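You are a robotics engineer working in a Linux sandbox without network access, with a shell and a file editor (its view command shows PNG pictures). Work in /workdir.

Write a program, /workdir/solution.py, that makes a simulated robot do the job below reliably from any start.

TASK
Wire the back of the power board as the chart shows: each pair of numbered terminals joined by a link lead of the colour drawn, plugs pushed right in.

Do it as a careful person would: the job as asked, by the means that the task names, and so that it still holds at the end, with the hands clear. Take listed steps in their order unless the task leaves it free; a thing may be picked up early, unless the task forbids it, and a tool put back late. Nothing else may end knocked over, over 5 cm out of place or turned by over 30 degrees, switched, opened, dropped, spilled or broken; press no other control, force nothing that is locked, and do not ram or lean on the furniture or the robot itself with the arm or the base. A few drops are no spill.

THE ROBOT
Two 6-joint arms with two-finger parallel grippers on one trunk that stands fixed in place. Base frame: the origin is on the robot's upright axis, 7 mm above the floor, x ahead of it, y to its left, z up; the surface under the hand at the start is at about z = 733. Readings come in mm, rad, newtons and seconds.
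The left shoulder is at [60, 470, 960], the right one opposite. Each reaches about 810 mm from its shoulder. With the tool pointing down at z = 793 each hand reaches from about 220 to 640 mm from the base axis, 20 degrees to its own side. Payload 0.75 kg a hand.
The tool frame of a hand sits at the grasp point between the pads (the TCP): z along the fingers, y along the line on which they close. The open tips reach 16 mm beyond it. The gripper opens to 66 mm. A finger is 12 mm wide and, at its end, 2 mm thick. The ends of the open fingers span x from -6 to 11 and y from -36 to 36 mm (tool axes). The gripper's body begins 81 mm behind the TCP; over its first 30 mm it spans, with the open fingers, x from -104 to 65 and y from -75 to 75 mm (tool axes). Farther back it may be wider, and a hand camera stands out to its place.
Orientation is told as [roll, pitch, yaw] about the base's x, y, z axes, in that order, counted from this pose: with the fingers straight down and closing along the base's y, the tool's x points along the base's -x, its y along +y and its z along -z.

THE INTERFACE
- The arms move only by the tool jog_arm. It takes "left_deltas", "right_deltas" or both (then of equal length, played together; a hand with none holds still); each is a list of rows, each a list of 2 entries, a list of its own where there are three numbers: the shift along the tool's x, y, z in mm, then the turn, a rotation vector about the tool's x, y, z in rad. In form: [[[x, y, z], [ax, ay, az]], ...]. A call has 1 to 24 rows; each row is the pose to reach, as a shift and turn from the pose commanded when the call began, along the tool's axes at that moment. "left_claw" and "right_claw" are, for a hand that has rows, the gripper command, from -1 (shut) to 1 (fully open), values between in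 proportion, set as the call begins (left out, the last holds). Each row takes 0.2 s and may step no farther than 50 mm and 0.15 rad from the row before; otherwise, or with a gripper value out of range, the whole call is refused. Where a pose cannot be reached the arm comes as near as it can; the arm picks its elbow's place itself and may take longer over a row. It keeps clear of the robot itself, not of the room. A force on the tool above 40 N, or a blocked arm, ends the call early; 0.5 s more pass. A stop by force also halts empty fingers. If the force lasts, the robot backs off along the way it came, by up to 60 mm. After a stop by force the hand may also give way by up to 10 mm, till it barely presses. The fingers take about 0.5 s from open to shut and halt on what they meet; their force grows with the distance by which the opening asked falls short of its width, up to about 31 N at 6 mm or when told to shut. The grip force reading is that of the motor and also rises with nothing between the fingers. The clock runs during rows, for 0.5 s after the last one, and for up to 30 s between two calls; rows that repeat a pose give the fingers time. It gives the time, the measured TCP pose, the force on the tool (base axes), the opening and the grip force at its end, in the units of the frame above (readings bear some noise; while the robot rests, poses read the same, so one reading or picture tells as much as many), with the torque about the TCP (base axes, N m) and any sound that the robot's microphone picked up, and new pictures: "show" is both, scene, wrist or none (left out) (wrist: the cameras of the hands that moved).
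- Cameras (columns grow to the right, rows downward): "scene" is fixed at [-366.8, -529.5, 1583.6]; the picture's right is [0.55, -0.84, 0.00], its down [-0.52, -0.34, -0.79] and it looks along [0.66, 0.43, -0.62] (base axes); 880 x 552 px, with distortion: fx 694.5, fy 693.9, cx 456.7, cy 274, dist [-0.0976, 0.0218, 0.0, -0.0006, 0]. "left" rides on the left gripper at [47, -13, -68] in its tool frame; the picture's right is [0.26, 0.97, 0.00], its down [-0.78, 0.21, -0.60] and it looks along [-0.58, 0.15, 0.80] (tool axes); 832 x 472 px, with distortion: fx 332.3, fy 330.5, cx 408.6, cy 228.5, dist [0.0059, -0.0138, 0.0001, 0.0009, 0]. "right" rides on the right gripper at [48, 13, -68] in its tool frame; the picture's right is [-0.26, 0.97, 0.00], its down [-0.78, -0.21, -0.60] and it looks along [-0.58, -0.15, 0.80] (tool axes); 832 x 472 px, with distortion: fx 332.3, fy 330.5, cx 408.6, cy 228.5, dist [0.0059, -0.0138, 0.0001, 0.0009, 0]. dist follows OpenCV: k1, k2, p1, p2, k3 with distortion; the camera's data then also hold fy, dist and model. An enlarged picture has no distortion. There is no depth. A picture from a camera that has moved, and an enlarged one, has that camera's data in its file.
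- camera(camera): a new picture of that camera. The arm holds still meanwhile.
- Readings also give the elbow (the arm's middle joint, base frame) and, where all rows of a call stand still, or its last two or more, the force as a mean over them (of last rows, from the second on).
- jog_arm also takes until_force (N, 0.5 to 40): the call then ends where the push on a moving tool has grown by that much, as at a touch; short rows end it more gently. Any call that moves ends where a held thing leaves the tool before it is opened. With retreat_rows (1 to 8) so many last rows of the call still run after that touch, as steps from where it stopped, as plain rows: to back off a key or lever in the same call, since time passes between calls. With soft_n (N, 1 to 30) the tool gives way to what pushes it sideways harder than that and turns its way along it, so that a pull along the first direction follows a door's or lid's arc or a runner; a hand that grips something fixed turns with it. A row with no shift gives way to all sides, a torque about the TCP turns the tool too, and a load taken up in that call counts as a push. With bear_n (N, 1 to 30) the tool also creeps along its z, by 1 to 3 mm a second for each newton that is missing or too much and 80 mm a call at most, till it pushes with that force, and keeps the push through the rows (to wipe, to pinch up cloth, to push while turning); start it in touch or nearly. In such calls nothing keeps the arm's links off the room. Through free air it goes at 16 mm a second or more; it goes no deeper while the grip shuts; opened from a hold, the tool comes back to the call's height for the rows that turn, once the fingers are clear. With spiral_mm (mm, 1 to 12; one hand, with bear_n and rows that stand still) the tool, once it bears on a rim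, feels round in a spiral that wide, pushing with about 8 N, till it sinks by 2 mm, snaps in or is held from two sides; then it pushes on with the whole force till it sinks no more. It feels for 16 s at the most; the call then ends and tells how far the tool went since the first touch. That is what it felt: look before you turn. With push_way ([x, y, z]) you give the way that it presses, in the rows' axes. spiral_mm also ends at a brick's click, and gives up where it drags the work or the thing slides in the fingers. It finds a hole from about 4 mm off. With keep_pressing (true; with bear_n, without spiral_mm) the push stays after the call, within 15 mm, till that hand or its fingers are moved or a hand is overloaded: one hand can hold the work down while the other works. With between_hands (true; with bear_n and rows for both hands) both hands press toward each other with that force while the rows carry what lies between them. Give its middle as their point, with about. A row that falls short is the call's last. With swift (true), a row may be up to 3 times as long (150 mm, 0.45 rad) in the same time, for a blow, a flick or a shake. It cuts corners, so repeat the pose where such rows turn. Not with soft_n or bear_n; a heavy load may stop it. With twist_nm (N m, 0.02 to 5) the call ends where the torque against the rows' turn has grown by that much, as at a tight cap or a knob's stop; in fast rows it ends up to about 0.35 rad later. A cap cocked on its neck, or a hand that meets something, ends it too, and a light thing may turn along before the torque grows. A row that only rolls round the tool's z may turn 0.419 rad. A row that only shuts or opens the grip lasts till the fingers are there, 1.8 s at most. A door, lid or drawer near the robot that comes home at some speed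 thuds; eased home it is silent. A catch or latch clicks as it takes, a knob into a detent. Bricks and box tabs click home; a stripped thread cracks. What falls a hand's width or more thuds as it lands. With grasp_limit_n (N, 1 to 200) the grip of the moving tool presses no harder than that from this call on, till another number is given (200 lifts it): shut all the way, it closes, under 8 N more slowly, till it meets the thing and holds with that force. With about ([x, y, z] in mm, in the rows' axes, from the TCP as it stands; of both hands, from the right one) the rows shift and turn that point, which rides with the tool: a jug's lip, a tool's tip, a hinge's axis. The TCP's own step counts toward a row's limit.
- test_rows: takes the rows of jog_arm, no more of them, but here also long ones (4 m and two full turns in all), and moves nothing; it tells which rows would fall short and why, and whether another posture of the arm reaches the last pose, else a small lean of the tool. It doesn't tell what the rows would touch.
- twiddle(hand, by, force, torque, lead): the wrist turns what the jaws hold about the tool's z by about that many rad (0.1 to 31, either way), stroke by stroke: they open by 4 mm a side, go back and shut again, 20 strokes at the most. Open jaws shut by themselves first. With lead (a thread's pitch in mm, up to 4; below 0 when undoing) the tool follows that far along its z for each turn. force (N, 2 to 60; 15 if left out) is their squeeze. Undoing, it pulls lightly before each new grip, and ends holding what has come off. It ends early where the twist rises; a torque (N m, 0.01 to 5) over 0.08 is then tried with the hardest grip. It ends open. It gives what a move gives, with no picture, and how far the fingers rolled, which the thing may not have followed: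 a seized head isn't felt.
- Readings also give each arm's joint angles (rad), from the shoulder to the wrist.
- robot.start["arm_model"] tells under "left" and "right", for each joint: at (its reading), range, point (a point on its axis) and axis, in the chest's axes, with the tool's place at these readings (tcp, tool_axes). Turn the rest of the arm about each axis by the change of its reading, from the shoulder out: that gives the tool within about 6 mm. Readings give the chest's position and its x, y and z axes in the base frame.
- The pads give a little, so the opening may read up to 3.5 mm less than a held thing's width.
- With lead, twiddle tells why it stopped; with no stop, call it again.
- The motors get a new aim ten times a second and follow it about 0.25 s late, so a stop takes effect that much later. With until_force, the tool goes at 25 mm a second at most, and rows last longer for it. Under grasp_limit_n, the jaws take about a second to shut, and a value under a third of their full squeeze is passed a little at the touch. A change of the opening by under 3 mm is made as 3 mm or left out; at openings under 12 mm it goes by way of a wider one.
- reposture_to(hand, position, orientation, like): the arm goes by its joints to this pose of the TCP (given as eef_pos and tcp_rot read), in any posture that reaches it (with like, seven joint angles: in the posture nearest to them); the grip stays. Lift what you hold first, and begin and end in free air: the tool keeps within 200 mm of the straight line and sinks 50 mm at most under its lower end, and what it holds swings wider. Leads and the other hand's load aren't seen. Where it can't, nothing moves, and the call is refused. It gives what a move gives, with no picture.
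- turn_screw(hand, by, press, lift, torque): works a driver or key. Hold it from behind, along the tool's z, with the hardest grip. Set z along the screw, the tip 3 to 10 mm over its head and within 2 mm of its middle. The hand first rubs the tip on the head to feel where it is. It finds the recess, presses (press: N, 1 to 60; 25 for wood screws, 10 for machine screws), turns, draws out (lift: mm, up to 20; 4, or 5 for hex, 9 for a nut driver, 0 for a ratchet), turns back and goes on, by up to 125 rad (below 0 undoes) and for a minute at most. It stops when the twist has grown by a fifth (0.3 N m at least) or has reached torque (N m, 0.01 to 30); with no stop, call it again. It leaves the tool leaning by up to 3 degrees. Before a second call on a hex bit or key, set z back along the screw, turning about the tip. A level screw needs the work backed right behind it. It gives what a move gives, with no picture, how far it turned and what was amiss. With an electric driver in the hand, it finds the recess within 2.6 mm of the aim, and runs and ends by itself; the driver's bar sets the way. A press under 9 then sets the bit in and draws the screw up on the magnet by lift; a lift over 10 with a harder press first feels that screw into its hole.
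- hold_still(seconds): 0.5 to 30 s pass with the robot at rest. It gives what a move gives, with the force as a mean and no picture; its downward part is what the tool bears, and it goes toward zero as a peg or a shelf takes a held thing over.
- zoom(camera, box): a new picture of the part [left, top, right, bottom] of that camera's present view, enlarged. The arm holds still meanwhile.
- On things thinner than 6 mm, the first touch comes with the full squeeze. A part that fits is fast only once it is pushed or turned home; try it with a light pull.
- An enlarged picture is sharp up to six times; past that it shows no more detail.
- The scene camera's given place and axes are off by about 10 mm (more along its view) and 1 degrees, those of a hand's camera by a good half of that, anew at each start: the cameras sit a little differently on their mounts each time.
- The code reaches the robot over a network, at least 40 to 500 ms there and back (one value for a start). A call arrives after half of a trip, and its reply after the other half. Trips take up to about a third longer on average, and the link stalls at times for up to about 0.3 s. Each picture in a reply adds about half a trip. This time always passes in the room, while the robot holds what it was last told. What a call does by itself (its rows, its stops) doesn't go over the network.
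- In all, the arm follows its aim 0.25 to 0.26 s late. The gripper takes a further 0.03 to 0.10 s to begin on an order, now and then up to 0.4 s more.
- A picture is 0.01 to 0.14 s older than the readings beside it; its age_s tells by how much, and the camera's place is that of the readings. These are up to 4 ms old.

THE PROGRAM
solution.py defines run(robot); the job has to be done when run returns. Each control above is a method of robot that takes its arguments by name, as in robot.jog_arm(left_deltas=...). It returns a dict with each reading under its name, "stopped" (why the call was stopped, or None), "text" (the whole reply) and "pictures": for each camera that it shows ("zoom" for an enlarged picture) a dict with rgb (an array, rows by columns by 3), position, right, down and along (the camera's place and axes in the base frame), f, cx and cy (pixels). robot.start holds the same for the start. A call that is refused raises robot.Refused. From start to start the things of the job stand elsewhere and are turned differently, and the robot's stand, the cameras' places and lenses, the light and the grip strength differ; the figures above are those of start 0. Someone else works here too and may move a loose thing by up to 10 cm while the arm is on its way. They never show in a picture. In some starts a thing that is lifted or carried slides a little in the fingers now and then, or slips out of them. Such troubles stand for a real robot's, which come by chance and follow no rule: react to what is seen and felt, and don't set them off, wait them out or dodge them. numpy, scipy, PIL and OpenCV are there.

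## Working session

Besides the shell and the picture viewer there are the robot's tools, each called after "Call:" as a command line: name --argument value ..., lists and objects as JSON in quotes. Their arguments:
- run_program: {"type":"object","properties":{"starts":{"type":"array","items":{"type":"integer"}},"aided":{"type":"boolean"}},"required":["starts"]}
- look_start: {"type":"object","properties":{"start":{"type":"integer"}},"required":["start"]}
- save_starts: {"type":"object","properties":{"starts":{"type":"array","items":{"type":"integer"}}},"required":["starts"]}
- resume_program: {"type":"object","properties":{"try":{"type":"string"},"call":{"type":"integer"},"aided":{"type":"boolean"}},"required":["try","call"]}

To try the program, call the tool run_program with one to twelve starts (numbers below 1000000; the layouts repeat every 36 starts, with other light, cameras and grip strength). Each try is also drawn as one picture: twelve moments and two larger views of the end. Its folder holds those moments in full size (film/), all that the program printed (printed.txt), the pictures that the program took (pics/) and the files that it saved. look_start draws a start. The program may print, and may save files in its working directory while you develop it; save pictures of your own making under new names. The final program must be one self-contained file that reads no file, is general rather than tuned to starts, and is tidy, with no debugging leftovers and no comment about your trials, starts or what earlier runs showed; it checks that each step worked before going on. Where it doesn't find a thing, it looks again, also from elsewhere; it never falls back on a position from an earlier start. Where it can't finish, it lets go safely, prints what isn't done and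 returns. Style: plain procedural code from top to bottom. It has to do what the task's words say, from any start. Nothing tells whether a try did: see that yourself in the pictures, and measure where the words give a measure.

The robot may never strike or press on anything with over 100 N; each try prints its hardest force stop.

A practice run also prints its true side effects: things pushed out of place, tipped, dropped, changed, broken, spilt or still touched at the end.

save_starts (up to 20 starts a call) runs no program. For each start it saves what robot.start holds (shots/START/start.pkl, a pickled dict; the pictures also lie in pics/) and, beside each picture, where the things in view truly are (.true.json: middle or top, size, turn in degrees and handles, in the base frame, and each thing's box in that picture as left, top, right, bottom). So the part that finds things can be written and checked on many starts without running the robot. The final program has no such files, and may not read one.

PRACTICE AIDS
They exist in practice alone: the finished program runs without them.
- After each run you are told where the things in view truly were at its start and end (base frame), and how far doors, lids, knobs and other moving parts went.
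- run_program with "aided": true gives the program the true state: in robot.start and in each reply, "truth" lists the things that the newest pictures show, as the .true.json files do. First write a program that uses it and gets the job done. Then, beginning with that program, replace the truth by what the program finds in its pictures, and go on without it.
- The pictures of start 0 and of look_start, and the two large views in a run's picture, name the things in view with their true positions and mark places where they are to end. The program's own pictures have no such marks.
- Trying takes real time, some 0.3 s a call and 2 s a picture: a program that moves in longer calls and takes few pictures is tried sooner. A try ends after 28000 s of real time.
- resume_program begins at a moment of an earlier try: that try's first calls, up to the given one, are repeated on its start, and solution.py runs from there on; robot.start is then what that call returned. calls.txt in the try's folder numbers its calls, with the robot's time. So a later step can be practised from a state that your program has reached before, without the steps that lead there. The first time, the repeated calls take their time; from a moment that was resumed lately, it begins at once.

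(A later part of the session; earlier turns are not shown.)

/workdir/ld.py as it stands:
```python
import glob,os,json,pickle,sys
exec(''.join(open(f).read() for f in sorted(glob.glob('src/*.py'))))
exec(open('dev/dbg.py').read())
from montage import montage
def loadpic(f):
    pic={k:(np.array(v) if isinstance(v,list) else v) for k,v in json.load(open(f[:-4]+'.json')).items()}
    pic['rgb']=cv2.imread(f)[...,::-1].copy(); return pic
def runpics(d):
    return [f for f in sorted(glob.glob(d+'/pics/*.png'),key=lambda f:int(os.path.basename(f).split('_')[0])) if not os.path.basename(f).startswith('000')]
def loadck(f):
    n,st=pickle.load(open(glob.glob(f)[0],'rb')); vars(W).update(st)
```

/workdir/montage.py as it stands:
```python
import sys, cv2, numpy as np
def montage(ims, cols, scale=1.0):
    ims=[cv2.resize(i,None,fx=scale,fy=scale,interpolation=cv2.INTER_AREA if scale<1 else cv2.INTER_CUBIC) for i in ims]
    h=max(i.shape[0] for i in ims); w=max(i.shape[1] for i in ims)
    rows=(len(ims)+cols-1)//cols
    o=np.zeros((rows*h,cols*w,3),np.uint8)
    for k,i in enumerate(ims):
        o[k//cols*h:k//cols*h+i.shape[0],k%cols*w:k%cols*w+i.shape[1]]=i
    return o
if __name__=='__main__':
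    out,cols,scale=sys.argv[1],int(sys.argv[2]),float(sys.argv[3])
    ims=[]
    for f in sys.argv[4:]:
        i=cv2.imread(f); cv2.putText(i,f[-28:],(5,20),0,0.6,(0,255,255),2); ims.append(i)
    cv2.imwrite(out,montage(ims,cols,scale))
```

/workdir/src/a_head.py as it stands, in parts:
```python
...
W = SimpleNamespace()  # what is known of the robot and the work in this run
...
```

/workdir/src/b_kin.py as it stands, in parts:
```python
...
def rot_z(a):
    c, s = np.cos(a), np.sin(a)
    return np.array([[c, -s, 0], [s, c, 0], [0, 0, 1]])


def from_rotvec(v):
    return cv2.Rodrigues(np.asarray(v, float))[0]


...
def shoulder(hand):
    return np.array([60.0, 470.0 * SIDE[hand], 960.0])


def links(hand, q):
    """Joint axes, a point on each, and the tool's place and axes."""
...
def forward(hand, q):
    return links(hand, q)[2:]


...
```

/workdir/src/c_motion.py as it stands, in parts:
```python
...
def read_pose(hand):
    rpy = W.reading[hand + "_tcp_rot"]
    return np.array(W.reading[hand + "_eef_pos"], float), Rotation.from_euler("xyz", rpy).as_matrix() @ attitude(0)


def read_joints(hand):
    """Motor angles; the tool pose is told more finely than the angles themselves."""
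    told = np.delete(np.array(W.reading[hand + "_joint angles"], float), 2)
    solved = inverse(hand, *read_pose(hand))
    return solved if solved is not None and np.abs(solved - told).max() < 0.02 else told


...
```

View /workdir/tmp/m.png

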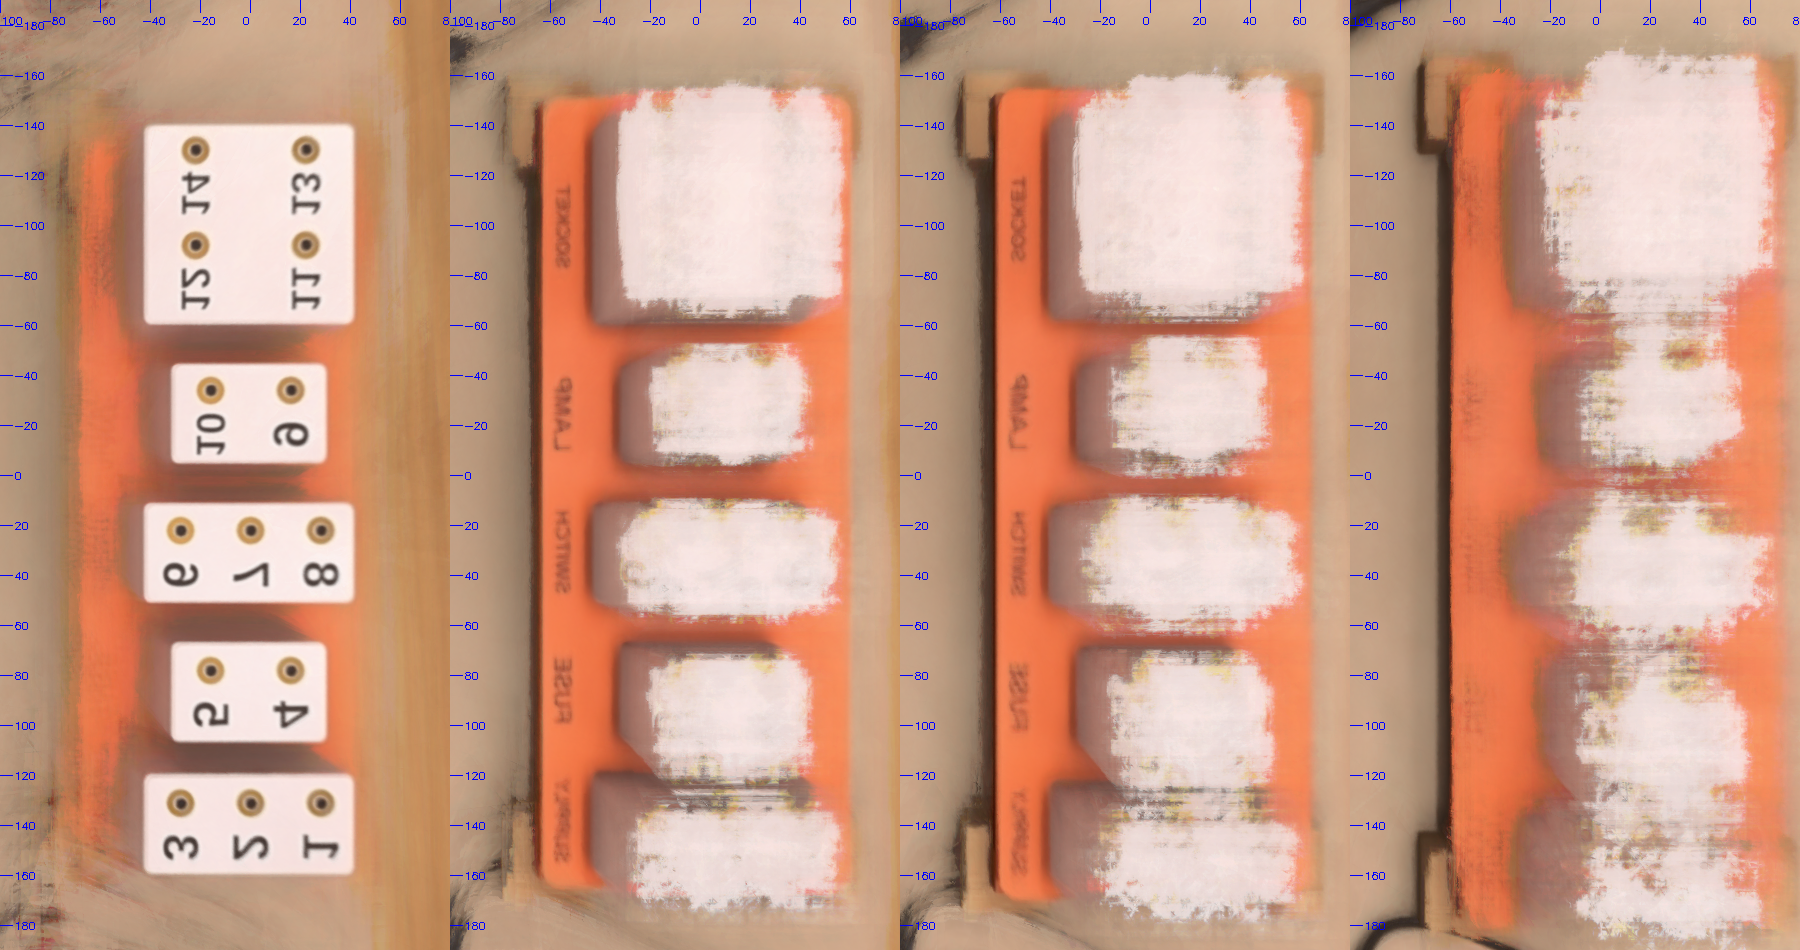

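```bash
cd /workdir; cat > t4.py <<'E'
exec(open('ld.py').read())
D=pickle.load(open('tmp/ba.pkl','rb'))
CAMP={'left':np.array([47.4,-12.7,-67.5]),'right':np.array([47.4,12.9,-67.8])}
def tau(h,q):
    ax,pts,p,R=links(h,q); e,w,o=pts[2],pts[3],pts[0]
    m=[(0.8,o+(e-o)*.66,1),(0.75,e+(w-e)*.63,2),(0.85,w+R@[-12,0,95],5)]; t=np.zeros(6)
    for mass,c,last in m:
        for j in range(last+1): t[j]+=np.cross((c-pts[j])/1000,[0,0,-9.81*mass])@ax[j]
    return t
def play(hist,w=0.01):
    s=np.zeros(6)
    for a,b in zip(hist,hist[1:]): s=np.clip(s+(b-a)/w,-1,1)
    return s
for s,(M,obs) in D.items():
    for o in obs:
        h=o['h']; W.reading=o['r']; o['q']=read_joints(h); o['tau']=tau(h,o['q']); o['dir']=play(o['hist'])
        p,R=read_pose(h); o['cR']=R.T@np.stack([o['pic'][k] for k in ('right','down','along')],1); o['Rm']=from_rotvec(o['x'][:3])
    for feat in ('','t','tr','tg','tgrb','tl'):
        def res(x,full=False):
            Rb=rot_z(x[3]); out=[]
            for o in obs:
                h=o['h']; y=x[5:35] if h=='left' else x[35:65]
                q=o['q']+y[:6]
                if 'g' in feat: q=q+y[12:18]*o['tau']*0.3
                if 'b' in feat: q=q+y[18:24]*o['dir']
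                p,R=forward(h,q)
                if 'l' in feat:
                    pts=links(h,q)[1]; p=p+(pts[2]-pts[1])*y[12]+(pts[3]-pts[2])*y[13]
                if 'r' in feat: T=from_rotvec([y[27],y[28],0]); p=shoulder(h)+T@(p-shoulder(h)); R=T@R
                if 't' in feat: p=p+y[24:27]*300
                C=p+R@(CAMP[h]+y[6:9]*100); Rc=R@from_rotvec(y[9:12])@o['cR']
                out.append(np.r_[Rc@o['x'][3:]*x[4]+C-x[:3],cv2.Rodrigues(Rc@o['Rm']@Rb.T)[0].ravel()*250])
            out=np.array(out)
            return out if full else np.r_[out.ravel(),x[5:]*10]
        x0=np.r_[450,0,780,0,1,np.zeros(60)]
        x=least_squares(res,x0,x_scale='jac',max_nfev=8).x; r=res(x,True)
        print(s,feat,'rms',np.sqrt((r**2).mean(0)),'board',x[:5])
        if feat in('t','tgrb'):
          for y in (x[5:35],x[35:65]): print('   off',np.degrees(y[:6]),'cam',y[6:9]*100,np.degrees(y[9:12]),'t',y[24:27]*300,*(['r',np.degrees(y[27:29]),'g',np.degrees(y[13:17]*.3)] if len(feat)>1 else []))
E
time python3 t4.py
```

```text
1  rms [0.57 0.44 0.62 0.49 0.79 0.47] board [528.35 104.05 780.97   0.13   1.  ]
1 t rms [0.57 0.47 0.59 0.51 0.71 0.44] board [529.35 104.36 781.62   0.13   1.  ]
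   off [ 0.65  0.5  -0.08 -5.34  3.41  3.15] cam [ 3.07 -4.59 -3.1 ] [ 0.99  0.21 -2.13] t [-0.27 -1.92 -0.25]
   off [ 0.39 -0.13  0.15  0.9  -0.42  0.27] cam [-2.35  2.97  1.01] [ 0.03  0.18 -0.7 ] t [0.27 1.92 0.25]
1 tr rms [0.54 0.44 0.42 0.34 0.58 0.43] board [528.35 105.14 781.34   0.13   1.  ]
1 tg rms [0.51 0.49 0.4  0.39 0.63 0.45] board [529.72 104.12 780.29   0.13   1.  ]
1 tgrb rms [0.46 0.38 0.29 0.32 0.56 0.4 ] board [528.87 104.44 780.96   0.13   1.  ]
   off [ 0.76  0.34 -0.44 -5.24  3.5   3.15] cam [ 3.03 -4.1  -2.09] [ 1.11  0.18 -2.26] t [-0.5  -1.67  1.09] r [0.7  0.19] g [-0.05  0.09  0.07 -0.24]
   off [ 0.46 -0.54  0.54  0.94 -0.35  0.3 ] cam [-2.33  2.93  0.02] [ 0.01  0.19 -0.67] t [ 0.5   1.67 -1.09] r [-0.35  0.16] g [ 0.01 -0.12 -0.17 -0.01]
1 tl rms [0.53 0.46 0.44 0.51 0.69 0.43] board [515.12 103.18 786.05   0.13   0.97]
29  rms [0.5  0.63 0.65 0.47 0.69 0.32] board [422.2  -90.05 780.97   0.03   0.95]
29 t rms [0.47 0.48 0.55 0.43 0.56 0.19] board [424.08 -88.17 782.74   0.03   0.95]
   off [ 1.49  0.25 -0.12 -5.1  -1.31  0.74] cam [-4.94  1.06 -3.2 ] [-0.46 -0.21 -0.67] t [-1.8  -3.57 -0.81]
   off [ 0.4   0.21 -0.36 -2.32  0.49 -2.  ] cam [  8.9    3.8  -10.47] [-0.47  0.8  -2.37] t [1.8  3.57 0.81]
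29 tr rms [0.43 0.36 0.48 0.31 0.41 0.18] board [423.05 -88.02 782.5    0.03   0.95]
29 tg rms [0.47 0.46 0.56 0.42 0.55 0.18] board [423.81 -87.72 783.5    0.03   0.95]
29 tgrb rms [0.33 0.29 0.37 0.32 0.39 0.16] board [422.94 -87.7  782.93   0.03   0.95]
   off [ 1.65  0.05  0.47 -4.98 -1.28  0.92] cam [-5.45  1.15 -2.91] [-0.39 -0.09 -0.84] t [-1.81 -3.26 -1.03] r [ 0.11 -0.45] g [ 0.02 -0.09  0.09 -0.24]
   off [ 0.57  0.01 -0.32 -2.3   0.52 -1.98] cam [  8.85   3.68 -10.36] [-0.54  0.83 -2.33] t [1.81 3.26 1.03] r [-0.19 -0.03] g [ 0.01 -0.   -0.01 -0.03]
29 tl rms [0.47 0.45 0.54 0.42 0.55 0.19] board [414.43 -84.94 787.21   0.03   0.93]
12  rms [0.4  0.44 0.62 0.61 0.9  0.39] board [392.24  72.58 784.34   0.06   0.98]
12 t rms [0.4  0.44 0.62 0.59 0.91 0.35] board [392.19  71.98 784.69   0.06   0.98]
   off [-0.52 -0.12  0.04  1.82  0.15 -0.73] cam [ 4.88  2.03 -7.66] [ 0.27 -0.17 -0.17] t [ 0.4  -0.09  1.3 ]
   off [-0.29 -0.36 -0.15  0.44  0.92  0.7 ] cam [-2.62 -5.36  3.63] [-0.45 -0.13  1.96] t [-0.4   0.09 -1.3 ]
12 tr rms [0.35 0.37 0.54 0.47 0.9  0.31] board [392.52  72.53 784.57   0.07   0.98]
12 tg rms [0.42 0.43 0.63 0.53 0.89 0.32] board [392.28  72.34 785.35   0.06   0.98]
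12 tgrb rms [0.35 0.3  0.5  0.44 0.87 0.32] board [392.57  73.4  784.     0.07   0.98]
   off [-0.6  -0.04  0.31  1.91  0.06 -0.66] cam [ 4.56  2.   -7.75] [ 0.3  -0.1  -0.22] t [0.53 0.21 0.24] r [-0.1  -0.32] g [ 0.01 -0.02  0.06 -0.01]
   off [-0.27  0.8  -1.    0.28  0.79  0.61] cam [-2.65 -5.3   4.38] [-0.39 -0.16  1.85] t [-0.53 -0.21 -0.24] r [0.67 0.  ] g [-0.03  0.15  0.05  0.03]
12 tl rms [0.39 0.42 0.59 0.58 0.91 0.34] board [380.77  68.66 790.89   0.06   0.95]
real	0m31.022s
user	0m42.131s
sys	0m0.056s
```

```bash
cd /workdir && ls && wc -l src/* dev/* && cat src/a_head.py src/b_kin.py src/c_motion.py
```

```text
build.py
dev
ld.py
lg.py
montage.py
mp.py
pics
runs
shots
solution.py
src
st.py
st2.py
start0
t1.py
t2.py
t3.py
t4.py
t5.py
t6.py
tmp
   35 src/a_head.py
   88 src/b_kin.py
  105 src/c_motion.py
  232 src/d_board.py
   35 dev/dbg.py
   18 dev/e1.py
   20 dev/e2.py
   18 dev/e3.py
   30 dev/e4.py
   16 dev/e5.py
    5 dev/e6.py
   24 dev/e7.py
   20 dev/kin.py
   66 dev/lib0.py
   10 dev/mv0.py
   57 dev/vis0.py
  779 total
"""Wire the power board with seven link leads.

The board's sockets serve as a calibration target for both arms and hand cameras.  Each plug is
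picked up from above, swivelled in the fingers until it points out of them, and pushed into its
socket.  Lengths are in mm and angles in rad.
"""
from types import SimpleNamespace

import cv2
import numpy as np
from scipy.optimize import least_squares
from scipy.spatial.transform import Rotation

HANDS = ("left", "right")
SIDE = {"left": 1, "right": -1}
OTHER = {"left": "right", "right": "left"}
UP = np.array([0.0, 0.0, 1.0])

# Terminals 1 to 14 on the board: x away from the robot, y to its left, at nominal size.
SOCKETS = np.array([(28, 131), (0, 131), (-28, 131), (16, 78), (-16, 78), (-28, 22), (0, 22), (28, 22),
                    (16, -34), (-16, -34), (22, -92), (-22, -92), (22, -130), (-22, -130)], float)

UPPER_ARM, FOREARM, HAND = np.array([60.0, 0.0, 300.0]), 300.0, 199.7
TOOL_AXES = np.array([[0.0, 0.0, 1.0], [0.0, 1.0, 0.0], [-1.0, 0.0, 0.0]])
JOINT_LOW = np.array([-3.0, -1.7, 0.55, -2.9, 0.25, -2.9])
JOINT_HIGH = np.array([3.0, 1.17, 3.0, 2.9, 2.1, 2.9])
DEAD_BAND = np.array([3.0, 9.0, 5.0, 3.0, 4.0, 3.0]) / 1000

W = SimpleNamespace()  # what is known of the robot and the work in this run


class Trouble(Exception):
    """A step did not work out."""


# ---------------------------------------------------------------- geometry

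def unit(v):
    return v / np.linalg.norm(v)


def rot_x(a):
    c, s = np.cos(a), np.sin(a)
    return np.array([[1, 0, 0], [0, c, -s], [0, s, c]])


def rot_y(a):
    c, s = np.cos(a), np.sin(a)
    return np.array([[c, 0, s], [0, 1, 0], [-s, 0, c]])


def rot_z(a):
    c, s = np.cos(a), np.sin(a)
    return np.array([[c, -s, 0], [s, c, 0], [0, 0, 1]])


def from_rotvec(v):
    return cv2.Rodrigues(np.asarray(v, float))[0]


def to_rotvec(R):
    return Rotation.from_matrix(R).as_rotvec()


def heading(yaw):
    return np.array([np.cos(yaw), np.sin(yaw), 0.0])


def attitude(yaw, tilt=0.0, roll=0.0):
    """Tool axes with the fingers tilted from straight down toward the heading; the camera trails."""
    return rot_z(yaw) @ rot_y(-tilt) @ rot_x(roll) @ np.diag([-1.0, 1.0, -1.0])


def shoulder(hand):
    return np.array([60.0, 470.0 * SIDE[hand], 960.0])


def links(hand, q):
    """Joint axes, a point on each, and the tool's place and axes."""
    s, base = SIDE[hand], shoulder(hand)
    waist = rot_z(-s * q[0])
    elbow = base + waist @ rot_y(q[1]) @ UPPER_ARM
    forearm = waist @ rot_y(q[1] + q[2] - np.pi / 2)
    wrist = elbow + FOREARM * forearm[:, 0]
    bent = forearm @ rot_x(-s * q[3]) @ rot_y(q[4])
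    axes = np.array([-s * UP, waist[:, 1], waist[:, 1], -s * forearm[:, 0], bent[:, 1], -s * bent[:, 0]])
    points = np.array([base, base, elbow, wrist, wrist, wrist])
    return axes, points, wrist + HAND * bent[:, 0], bent @ rot_x(-s * q[5]) @ TOOL_AXES


def forward(hand, q):
    return links(hand, q)[2:]


def inverse(hand, p, R):
    """Joint angles for a tool pose, elbow up and wrist unflipped; None beyond reach."""
    s, upper = SIDE[hand], np.linalg.norm(UPPER_ARM)
    w = p - HAND * R[:, 2] - shoulder(hand)
    d = np.linalg.norm(w)
    if not 100 < d < upper + FOREARM - 0.5:
        return None
    azimuth, crank = np.arctan2(w[1], w[0]), np.arctan2(UPPER_ARM[0], UPPER_ARM[2])
    lift = (np.arctan2(np.hypot(w[0], w[1]), w[2]) - crank
            - np.arccos((upper ** 2 + d ** 2 - FOREARM ** 2) / (2 * upper * d)))
    bend = np.pi + crank - np.arccos((upper ** 2 + FOREARM ** 2 - d ** 2) / (2 * upper * FOREARM))
    M = (rot_z(azimuth) @ rot_y(lift + bend - np.pi / 2)).T @ R @ TOOL_AXES.T
    return np.array([-s * azimuth, lift, bend, -s * np.arctan2(M[1, 0], -M[2, 0]),
                     np.arccos(np.clip(M[0, 0], -1, 1)), -s * np.arctan2(M[0, 1], M[0, 2])])


def joint_margin(hand, q):
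    """How far the true joint angles q keep from the limits and from the stretched or straight-wrist postures."""
    if q is None:
        return -1.0
    q = q - W.offset[hand]
    return min((q - JOINT_LOW).min(), (JOINT_HIGH - q).min())


def jacobian(hand, q, point):
    axes, points = links(hand, q)[:2]
    return np.cross(axes, point - points).T


# ---------------------------------------------------------------- motion

def read_pose(hand):
    rpy = W.reading[hand + "_tcp_rot"]
    return np.array(W.reading[hand + "_eef_pos"], float), Rotation.from_euler("xyz", rpy).as_matrix() @ attitude(0)


def read_joints(hand):
    """Motor angles; the tool pose is told more finely than the angles themselves."""
    told = np.delete(np.array(W.reading[hand + "_joint angles"], float), 2)
    solved = inverse(hand, *read_pose(hand))
    return solved if solved is not None and np.abs(solved - told).max() < 0.02 else told


def joints(hand):
    return read_joints(hand) + W.offset[hand]


def pose(hand):
    return forward(hand, joints(hand))


def opening(hand):
    return W.reading[hand + "_gripper_width"]


def jog(hand, rows, width=None, **options):
    options[hand + "_deltas"] = [[[float(v) for v in shift], [float(v) for v in turn]] for shift, turn in rows]
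    if width is not None:
        options[hand + "_claw"] = float(np.clip(width / 33.0 - 1, -1, 1))
    W.reading = W.robot.jog_arm(**options)
    return W.reading["stopped"]


def follow(hand, path, **options):
    """Run through true joint angles, leading each joint by its dead band.  Returns why it stopped, if it did."""
    last, play = joints(hand), W.play[hand]
    aims = [forward(hand, last - W.offset[hand] + DEAD_BAND * play)]
    for q in path:
        play = np.clip(play + (q - last) / 0.001, -1, 1)
        aims.append(forward(hand, q - W.offset[hand] + DEAD_BAND * play))
        last = q
    W.play[hand] = play
    for first in range(0, len(path), 24):
        p, R = aims[first]
        stopped = jog(hand, [(R.T @ (a - p), to_rotvec(R.T @ A)) for a, A in aims[first + 1:first + 25]], **options)
        if stopped:
            return stopped
    return None


def joint_path(hand, start, goal, step=30.0, turn=0.11):
    count = 1
    while True:
        path = np.linspace(start, goal, count + 1)
        poses = [forward(hand, q) for q in path]
        need = max(max(np.linalg.norm(a - b) / step, np.arccos(np.clip((np.sum(A * B) - 1) / 2, -1, 1)) / turn)
                   for (a, A), (b, B) in zip(poses, poses[1:]))
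        if need <= 1:
            return list(path[1:])
        count = max(count + 1, int(np.ceil(count * need)))


def straight_path(hand, start, goal, step=30.0, turn=0.11):
    """Joint angles along a straight line between two tool poses; None where the arm cannot follow it."""
    (p, R), (p1, R1) = start, goal
    spin = to_rotvec(R1 @ R.T)
    count = int(max(np.linalg.norm(p1 - p) / step, np.linalg.norm(spin) / turn)) + 1
    path = [inverse(hand, p + (p1 - p) * t, from_rotvec(spin * t) @ R) for t in np.linspace(0, 1, count + 1)]
    if min(joint_margin(hand, q) for q in path[1:]) < -0.06:
        return None
    if path[0] is None or np.abs(np.diff(path, axis=0)).max() > 0.6:
        return None
    return path[1:]


def swing(hand, q, **options):
    return follow(hand, joint_path(hand, joints(hand), q), **options)


def move(hand, p, R, step=30.0, turn=0.11, **options):
    path = straight_path(hand, pose(hand), (p, R), step, turn)
    if path is None:
        raise Trouble("the %s arm cannot make a move" % hand)
    return follow(hand, path, **options)


def shift(hand, by, **options):
    p, R = pose(hand)
    return move(hand, p + by, R, **options)


def settle(hand, p, R, tolerance=1.0, tries=4):
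    """Correct the resting pose until the fingertips are where they should be."""
    for _ in range(tries):
        here, axes = pose(hand)
        if np.linalg.norm(here - p + 20 * (axes - R)[:, 2]) < tolerance:
            break
        move(hand, p, R)


def grip(hand, width, force=200):
    jog(hand, [(np.zeros(3), np.zeros(3))] * 3, width, grasp_limit_n=force)
```

```bash
cd /workdir && cat src/d_board.py && cat dev/dbg.py dev/e6.py dev/e7.py build.py ld.py mp.py
```

```text
# ---------------------------------------------------------------- pictures

def as_view(picture):
    """An undistorted picture with its camera matrix and the camera's place as it is told."""
    K = np.array([[picture["f"], 0, picture["cx"]], [0, picture["f"], picture["cy"]], [0, 0, 1.0]])
    rgb = picture["rgb"]
    if picture.get("dist") is not None:
        lens = K.copy()
        lens[1, 1] = picture["fy"]
        rgb = cv2.undistort(rgb, lens, np.array(picture["dist"]), None, K)
    return SimpleNamespace(rgb=rgb, K=K, C=np.array(picture["position"], float),
                           R=np.stack([picture["right"], picture["down"], picture["along"]], 1))


def camera_pose(hand, p, R, mount=None):
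    mount = W.mount[hand] if mount is None else mount
    place, axes = W.camera[hand]
    return p + R @ (place + mount[:3]), R @ from_rotvec(mount[3:]) @ axes


def look(hand, box=None):
    """A picture from a hand's camera, with the camera's calibrated place."""
    box = (0, 0) + W.frame if box is None else box
    view = as_view(W.robot.zoom(camera=hand, box=[int(round(b)) for b in box])["pictures"]["zoom"])
    view.hand, view.motors = hand, read_joints(hand)
    view.C, view.R = camera_pose(hand, *pose(hand))
    return view


def project(view, points):
    p = (points - view.C) @ (view.R @ view.K.T)
    return p[..., :2] / np.maximum(p[..., 2:], 1e-3)


def rays(view, pixels):
    return np.concatenate([pixels, np.ones_like(pixels[..., :1])], -1) @ (view.R @ np.linalg.inv(view.K)).T


def on_level(view, pixels, z):
    d = rays(view, pixels)
    return view.C + d * (z - view.C[2]) / d[..., 2:]


def top_view(view, corner, shape, pitch, image=None):
    """The picture laid on the level of `corner`; columns run along x and rows along y."""
    H = view.K @ view.R.T @ np.stack([[pitch, 0, 0], [0, pitch, 0], corner - view.C], 1)
    top = cv2.warpPerspective(view.rgb if image is None else image, H, shape[::-1],
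                              flags=cv2.INTER_LINEAR | cv2.WARP_INVERSE_MAP)
    rows, columns = np.ogrid[:shape[0], :shape[1]]
    top[H[2, 0] * columns + H[2, 1] * rows + H[2, 2] <= 0] = 0
    return top


# ---------------------------------------------------------------- the board

def find_rings(view, corner, shape, pitch):
    """Middles of the brass rings on white, on the level of `corner`, the clearest first."""
    light = np.log(top_view(view, corner, shape, pitch).astype(np.float32) + 12)
    yellow = np.minimum(light[..., 0], light[..., 1] + 0.15) - light[..., 2]
    half = int(8.5 / pitch)
    x, y = np.meshgrid(*[np.arange(-half, half + 1) * pitch] * 2)
    radius, angle = np.hypot(x, y), np.arctan2(y, x)
    ring, around = (radius > 2.3) & (radius < 4.6), (radius > 5.8) & (radius < 7.8)
    quarters = []
    for k in range(4):
        sector = np.cos(angle - k * np.pi / 2) > 0.6
        a, b = ring & sector, around & sector
        quarters.append(cv2.filter2D(yellow, -1, (a / a.sum() - b / b.sum()).astype(np.float32)))
    score, weakest = np.mean(quarters, 0), np.min(quarters, 0)
    white = cv2.filter2D(light.min(2), -1, (around / around.sum()).astype(np.float32)) > np.log(70)
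    peak = (score == cv2.dilate(score, np.ones((half, half), np.uint8))) & (weakest > 0.05) & (weakest > 0.4 * score)
    v, u = np.nonzero((peak & white)[1:-1, 1:-1])
    order = np.argsort(-score[v + 1, u + 1])[:30]
    v, u = v[order] + 1, u[order] + 1
    middle = score[v, u]
    du = (score[v, u - 1] - score[v, u + 1]) / (2 * (score[v, u - 1] + score[v, u + 1] - 2 * middle) - 1e-9)
    dv = (score[v - 1, u] - score[v + 1, u]) / (2 * (score[v - 1, u] + score[v + 1, u] - 2 * middle) - 1e-9)
    return corner + pitch * np.stack([u + du, v + dv, 0 * du], 1)


def find_sockets(view):
    """Which sockets a picture shows, and at which pixels, with no knowledge of the board's place."""
    rings = find_rings(view, np.array([250.0, -350.0, W.top]), (1170, 670), 0.6)
    seen, model = rings[:, 0] + 1j * rings[:, 1], SOCKETS[:, 0] + 1j * SOCKETS[:, 1]
    i, j = np.nonzero(np.abs(np.abs(model[:, None] - model) - 85) < 45)
    best, expected = 4.0, None
    for a in range(len(seen)):
        for b in range(a):
            turn = (seen[a] - seen[b]) / (model[i] - model[j])
            likely = (np.abs(np.abs(turn) - 1) < 0.25) & (np.abs(np.angle(turn)) < 0.5)
            if likely.any():
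                guess = seen[a] + turn[likely, None] * (model - model[i[likely], None])
                score = np.exp(-(np.abs(guess[:, :, None] - seen).min(2) / 4) ** 2).sum(1)
                if score.max() > best:
                    best, expected = score.max(), guess[score.argmax()]
    if expected is None:
        return None
    for tolerance in (6, 6, 3, 1.5):
        gaps = np.abs(expected[:, None] - seen)
        ids = np.nonzero(gaps.min(1) < tolerance)[0]
        matched = rings[gaps.argmin(1)[ids]]
        H = cv2.findHomography(SOCKETS[ids], matched[:, :2], 0)[0] if len(ids) >= 7 else None
        if H is None:
            return None
        expected = cv2.perspectiveTransform(SOCKETS[None], H)[0] @ [1, 1j]
    return ids, project(view, matched)


def from_board(points, board=None):
    """Base coordinates of points told in the board's nominal frame, whose z is zero on top of the blocks."""
    x, y, z, yaw, scale = W.board if board is None else board
    points = np.asarray(points, float)
    if points.shape[-1] == 2:
        points = np.concatenate([points, np.zeros_like(points[..., :1])], -1)
    return scale * points @ rot_z(yaw).T + [x, y, z]


def to_board(points):
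    return (points - W.board[:3]) @ rot_z(W.board[3]) / W.board[4]


def locate_board():
    """A first rough place for the board, from the start's pictures or from a look along the table."""
    views = [as_view(picture) for picture in W.robot.start["pictures"].values()]
    posts = [(hand, np.array([x, SIDE[hand] * y, 1020.0]), tilt)
             for x, y, tilt in ((330, 90, -0.1), (260, 40, -0.1), (380, 150, 0.1)) for hand in HANDS]
    while True:
        middles = []
        for view in views:
            found = find_sockets(view)
            if found is not None:
                middles.append((on_level(view, found[1], W.top)[:, :2] - SOCKETS[found[0]]).mean(0))
        if middles:
            W.board = np.r_[np.median(middles, 0), W.top, 0.0, 1.0]
            return
        if not posts:
            raise Trouble("the board was not found")
        hand, p, tilt = posts.pop(0)
        park(OTHER[hand])
        swing(hand, inverse(hand, p, attitude(0, tilt)))
        views = [look(hand)]


def park(hand):
    p, R = pose(hand)
    if np.linalg.norm(p - parking(hand)) > 30:
        swing(hand, inverse(hand, parking(hand), attitude(0)))


def parking(hand):
    return np.array([330.0, 480.0 * SIDE[hand], 1010.0])


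def calibration_postures(hand, count, rng):
    """Well spread postures that show the board above the fingers, in a short order."""
    middle, found = W.board[:3], []
    for _ in range(40000):
        p = rng.uniform([230, middle[1] - 120, 860], [middle[0] + 10, middle[1] + 120, 1040]) + [0, 80 * SIDE[hand], 0]
        R = attitude(*rng.uniform([-1.3, -0.5, -0.4], [1.3, 0.6, 0.4]))
        C, axes = camera_pose(hand, p, R)
        x, y, depth = axes.T @ (middle - C)
        if not (170 < depth < 330 and abs(x) < 0.35 * depth and -0.5 * depth < y < -0.25 * depth):
            continue
        q = inverse(hand, p, R)
        if joint_margin(hand, q) > 0.12 and abs(q[3]) < 1.8 and (p + R @ [-104, 0, -111])[0] < middle[0] + 80:
            found.append(q)
        if len(found) == 120:
            break
    found = np.array(found)
    chosen = [found[0]]
    while len(chosen) < count:
        gaps = np.linalg.norm((found[:, None] - chosen) * [2, 2, 2, 1, 1.5, 0.6], axis=2).min(1)
        chosen.append(found[gaps.argmax()])
    ordered = [joints(hand)]
    while chosen:
        ordered.append(chosen.pop(int(np.argmin([np.abs(q - ordered[-1]).max() for q in chosen]))))
    return ordered[1:]


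def fit_calibration():
    """The board's place and size, the joints' offsets and the cameras' mounts that explain all sightings."""
    spread = np.tile(np.r_[[0.02] * 3, [0.06] * 3, [6.0] * 3, [0.012] * 3], 2)

    def misses(x):
        places, parts = from_board(SOCKETS, x[:5]), []
        for hand, motors, ids, directions in W.sightings:
            own = x[5:17] if hand == "left" else x[17:]
            C, R = camera_pose(hand, *forward(hand, motors + own[:6]), own[6:])
            local = (places[ids] - C) @ R
            miss = local[:, :2] - directions * local[:, 2:]
            common = miss.mean(0)
            parts.append(np.r_[common / 0.5, (miss - common).ravel() / 0.4])
        return np.concatenate(parts + [x[5:] / spread, [(x[4] - 0.97) / 0.05]])

    x = np.r_[W.board, W.offset["left"], W.mount["left"], W.offset["right"], W.mount["right"]]
    x = least_squares(misses, x, x_scale="jac", max_nfev=6).x
    x = least_squares(misses, x, x_scale="jac", loss="cauchy", f_scale=2.0, max_nfev=12).x
    W.board, W.top = x[:5], x[2]
    W.offset, W.mount = {"left": x[5:11], "right": x[17:23]}, {"left": x[11:17], "right": x[23:]}
    return np.median(np.abs(misses(x)))


def calibrate():
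    locate_board()
    rng = np.random.default_rng(0)
    for hand in HANDS:
        park(OTHER[hand])
        for count in (9, 5, 5):
            for q in calibration_postures(hand, count, rng):
                swing(hand, q, width=66)
                view = look(hand)
                found = find_sockets(view)
                if found is not None:
                    W.sightings.append((hand, view.motors, found[0], (found[1] - view.K[:2, 2]) / view.K[0, 0]))
            sightings = sum(s[0] == hand for s in W.sightings)
            if sightings >= 3 and fit_calibration() < 1 and sightings >= 8:
                break
        else:
            raise Trouble("the %s arm could not be calibrated" % hand)


def begin(robot):
    W.robot, W.reading, W.top, W.sightings = robot, robot.start, 783.0, []
    W.offset, W.mount, W.play = ({hand: np.zeros(6) for hand in HANDS} for _ in range(3))
    W.frame = robot.start["pictures"]["left"]["rgb"].shape[1::-1]
    W.camera, W.lens = {}, {}
    for hand in HANDS:
        view, (p, R) = as_view(robot.start["pictures"][hand]), read_pose(hand)
        W.camera[hand] = (R.T @ (view.C - p), Rotation.from_matrix(R.T @ view.R).as_matrix())
        W.lens[hand] = view.K


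# ---------------------------------------------------------------- development only
import pickle, base64, zlib, time, traceback
np.set_printoptions(suppress=True, linewidth=170, precision=2)
LOG=[]; DBG=SimpleNamespace(n=0,truth=[],scene=None)
class Spy:
    def __init__(s,r): s.r=r; s.start=r.start; s.Refused=r.Refused; DBG.truth=r.start.get('truth') or []
    def __getattr__(s,name):
        def f(**kw):
            out=getattr(s.r,name)(**kw); DBG.n+=1
            if out.get('truth'): DBG.truth=out['truth']
            LOG.append((DBG.n,name,kw,{k:v for k,v in out.items() if k!='pictures'}))
            return out
        return f
def checkpoint(name):
    st={k:v for k,v in vars(W).items() if k not in('robot',)}
    st['reading']={k:v for k,v in W.reading.items() if k not in('pictures','truth')}
    pickle.dump((DBG.n,st),open(f'ck_{name}.pkl','wb')); print(f'[ck {name} call {DBG.n}]')
def restore(robot):
    DBG.n,st=pickle.loads(zlib.decompress(base64.b64decode(STATE))); vars(W).update(st); W.robot=Spy(robot)
    if 'left_eef_pos' in robot.start: W.reading=robot.start
def dump(): pickle.dump(LOG,open('log.pkl','wb'))
def tplugs(colour=''): return [t for t in DBG.truth if colour+' link plug' in t['name']]
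def near(hand):
    p,R=pose(hand); t=min(tplugs(),key=lambda t:np.linalg.norm(t['centre']-p))
    return f"plug{t['centre']} y{t.get('yaw')} t{t.get('tilt')} intool{np.round(R.T@(np.array(t['centre'])-p),1)}"
def stt(h):
    r=W.reading; return f"p{np.round(pose(h)[0],1)} F{r[h+'_wrist_force']} w{r[h+'_gripper_width']}"
def szoom(P,half=60):
    if DBG.scene is None: DBG.scene=as_view(W.robot.camera(camera='scene')['pictures']['scene'])
    u=project(DBG.scene,np.array(P,float))
    W.robot.zoom(camera='scene',box=[int(v) for v in (max(0,u[0]-half*1.6),max(0,u[1]-half),min(880,u[0]+half*1.6),min(552,u[1]+half))])
def aimbox(hand,P,half):
    C,R=camera_pose(hand,*pose(hand)); u=project(SimpleNamespace(C=C,R=R,K=W.lens[hand]),np.array(P,float))
    w=half*832/472; x=np.clip(u[0],w,832-w); y=np.clip(u[1],half,472-half)
    return look(hand,(x-w,y-half,x+w,y+half))
def run(robot):
    t0=time.process_time(); begin(Spy(robot)); calibrate()
    print(W.board,len(W.sightings),time.process_time()-t0)
    for h in HANDS: print(np.degrees(W.offset[h]),W.mount[h][:3],np.degrees(W.mount[h][3:]))
    park('right'); checkpoint('cal'); dump()
def run(robot):
    restore(robot); h='left'; rad=np.radians
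    R=attitude(rad(31)); P=np.array([400,241,747.])
    swing(h,inverse(h,P+[0,0,110],R),width=30); move(h,P+[0,0,40],R); settle(h,P+[0,0,40],R); print(stt(h)); look(h)
    move(h,P+[0,0,18],R); settle(h,P+[0,0,18],R); print(stt(h)); look(h)
    for z in (14,11,8,5):
        move(h,P+[0,0,z],R); print(z,stt(h))
    shift(h,UP*0.5); print(stt(h))
    grip(h,0); look(h); print(stt(h),near(h))
    shift(h,UP*60); look(h); print(stt(h),near(h)); checkpoint('held')
    yaw=rad(-90); tip=np.array([416,150,742.]); out=heading(yaw); G=np.array([0,0,12.]); L=26
    def PP(tilt,lean,dz=0):
        R=attitude(yaw,rad(tilt)); g=tip+L*(out*np.sin(rad(lean))+UP*np.cos(rad(lean)))+UP*dz
        return g-R@G,R
    swing(h,inverse(h,*PP(58,32,70))); move(h,*PP(58,32,8)); settle(h,*PP(58,32,8)); szoom(tip+UP*20,40); print(stt(h),near(h))
    checkpoint('tilted')
    grip(h,0,10)
    for dz in (2,-1,-4):
        move(h,*PP(58,32,dz)); print(dz,pose(h)[0]-PP(58,32,dz)[0],stt(h))
    for tilt,lean,dz in [(58,22,-3),(58,10,-3),(58,0,-3),(45,0,-3),(30,0,-3)]:
        n=PP(tilt,lean,dz); move(h,*n,step=3,turn=.05)
        szoom(tip+UP*20,35); print(tilt,lean,stt(h),pose(h)[0]-n[0],near(h))
    grip(h,0); shift(h,UP*30); look(h); print(stt(h),near(h))
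    checkpoint('piv'); dump()
import sys,glob,pickle,zlib,base64
# build.py [driver [checkpoint]]
src=''.join(open(f).read() for f in sorted(glob.glob('src/*.py')))
if len(sys.argv)>1:
    src+=open('dev/dbg.py').read()
    if len(sys.argv)>2:
        f=glob.glob(sys.argv[2])[0]; b=open(f,'rb').read(); print(f,'call',pickle.loads(b)[0])
        src+='STATE=%r\n'%base64.b64encode(zlib.compress(b))
    src+=open('dev/'+sys.argv[1]+'.py').read()
open('solution.py','w').write(src.rstrip()+'\n')
compile(src,'solution.py','exec')
import glob,os,json,pickle,sys
exec(''.join(open(f).read() for f in sorted(glob.glob('src/*.py'))))
exec(open('dev/dbg.py').read())
from montage import montage
def loadpic(f):
    pic={k:(np.array(v) if isinstance(v,list) else v) for k,v in json.load(open(f[:-4]+'.json')).items()}
    pic['rgb']=cv2.imread(f)[...,::-1].copy(); return pic
def runpics(d):
    return [f for f in sorted(glob.glob(d+'/pics/*.png'),key=lambda f:int(os.path.basename(f).split('_')[0])) if not os.path.basename(f).startswith('000')]
def loadck(f):
    n,st=pickle.load(open(glob.glob(f)[0],'rb')); vars(W).update(st)
import sys,glob,cv2,os
from montage import montage
# usage: mp.py run cols scale [idx list]
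d=sorted(glob.glob(f'runs/{sys.argv[1]}*'))[0]
fs=[f for f in sorted(glob.glob(d+'/pics/*.png'),key=lambda f:int(os.path.basename(f).split('_')[0])) if not os.path.basename(f).startswith('000')]
if len(sys.argv)>4:
    sel=[]
    for a in sys.argv[4:]:
        lo,hi=(a.split('-')+[a])[:2]; sel+=[f for f in fs if int(lo)<=int(os.path.basename(f).split('_')[0])<=int(hi)]
    fs=sel
ims=[]
for f in fs:
    i=cv2.imread(f); i=cv2.resize(i,(832,int(i.shape[0]*832/i.shape[1])))[:520]; cv2.putText(i,os.path.basename(f)[:-4],(5,30),0,1,(0,255,255),2); ims.append(i)
cv2.imwrite('tmp/m.png',montage(ims,int(sys.argv[2]),float(sys.argv[3])))
print(d,len(fs))
```

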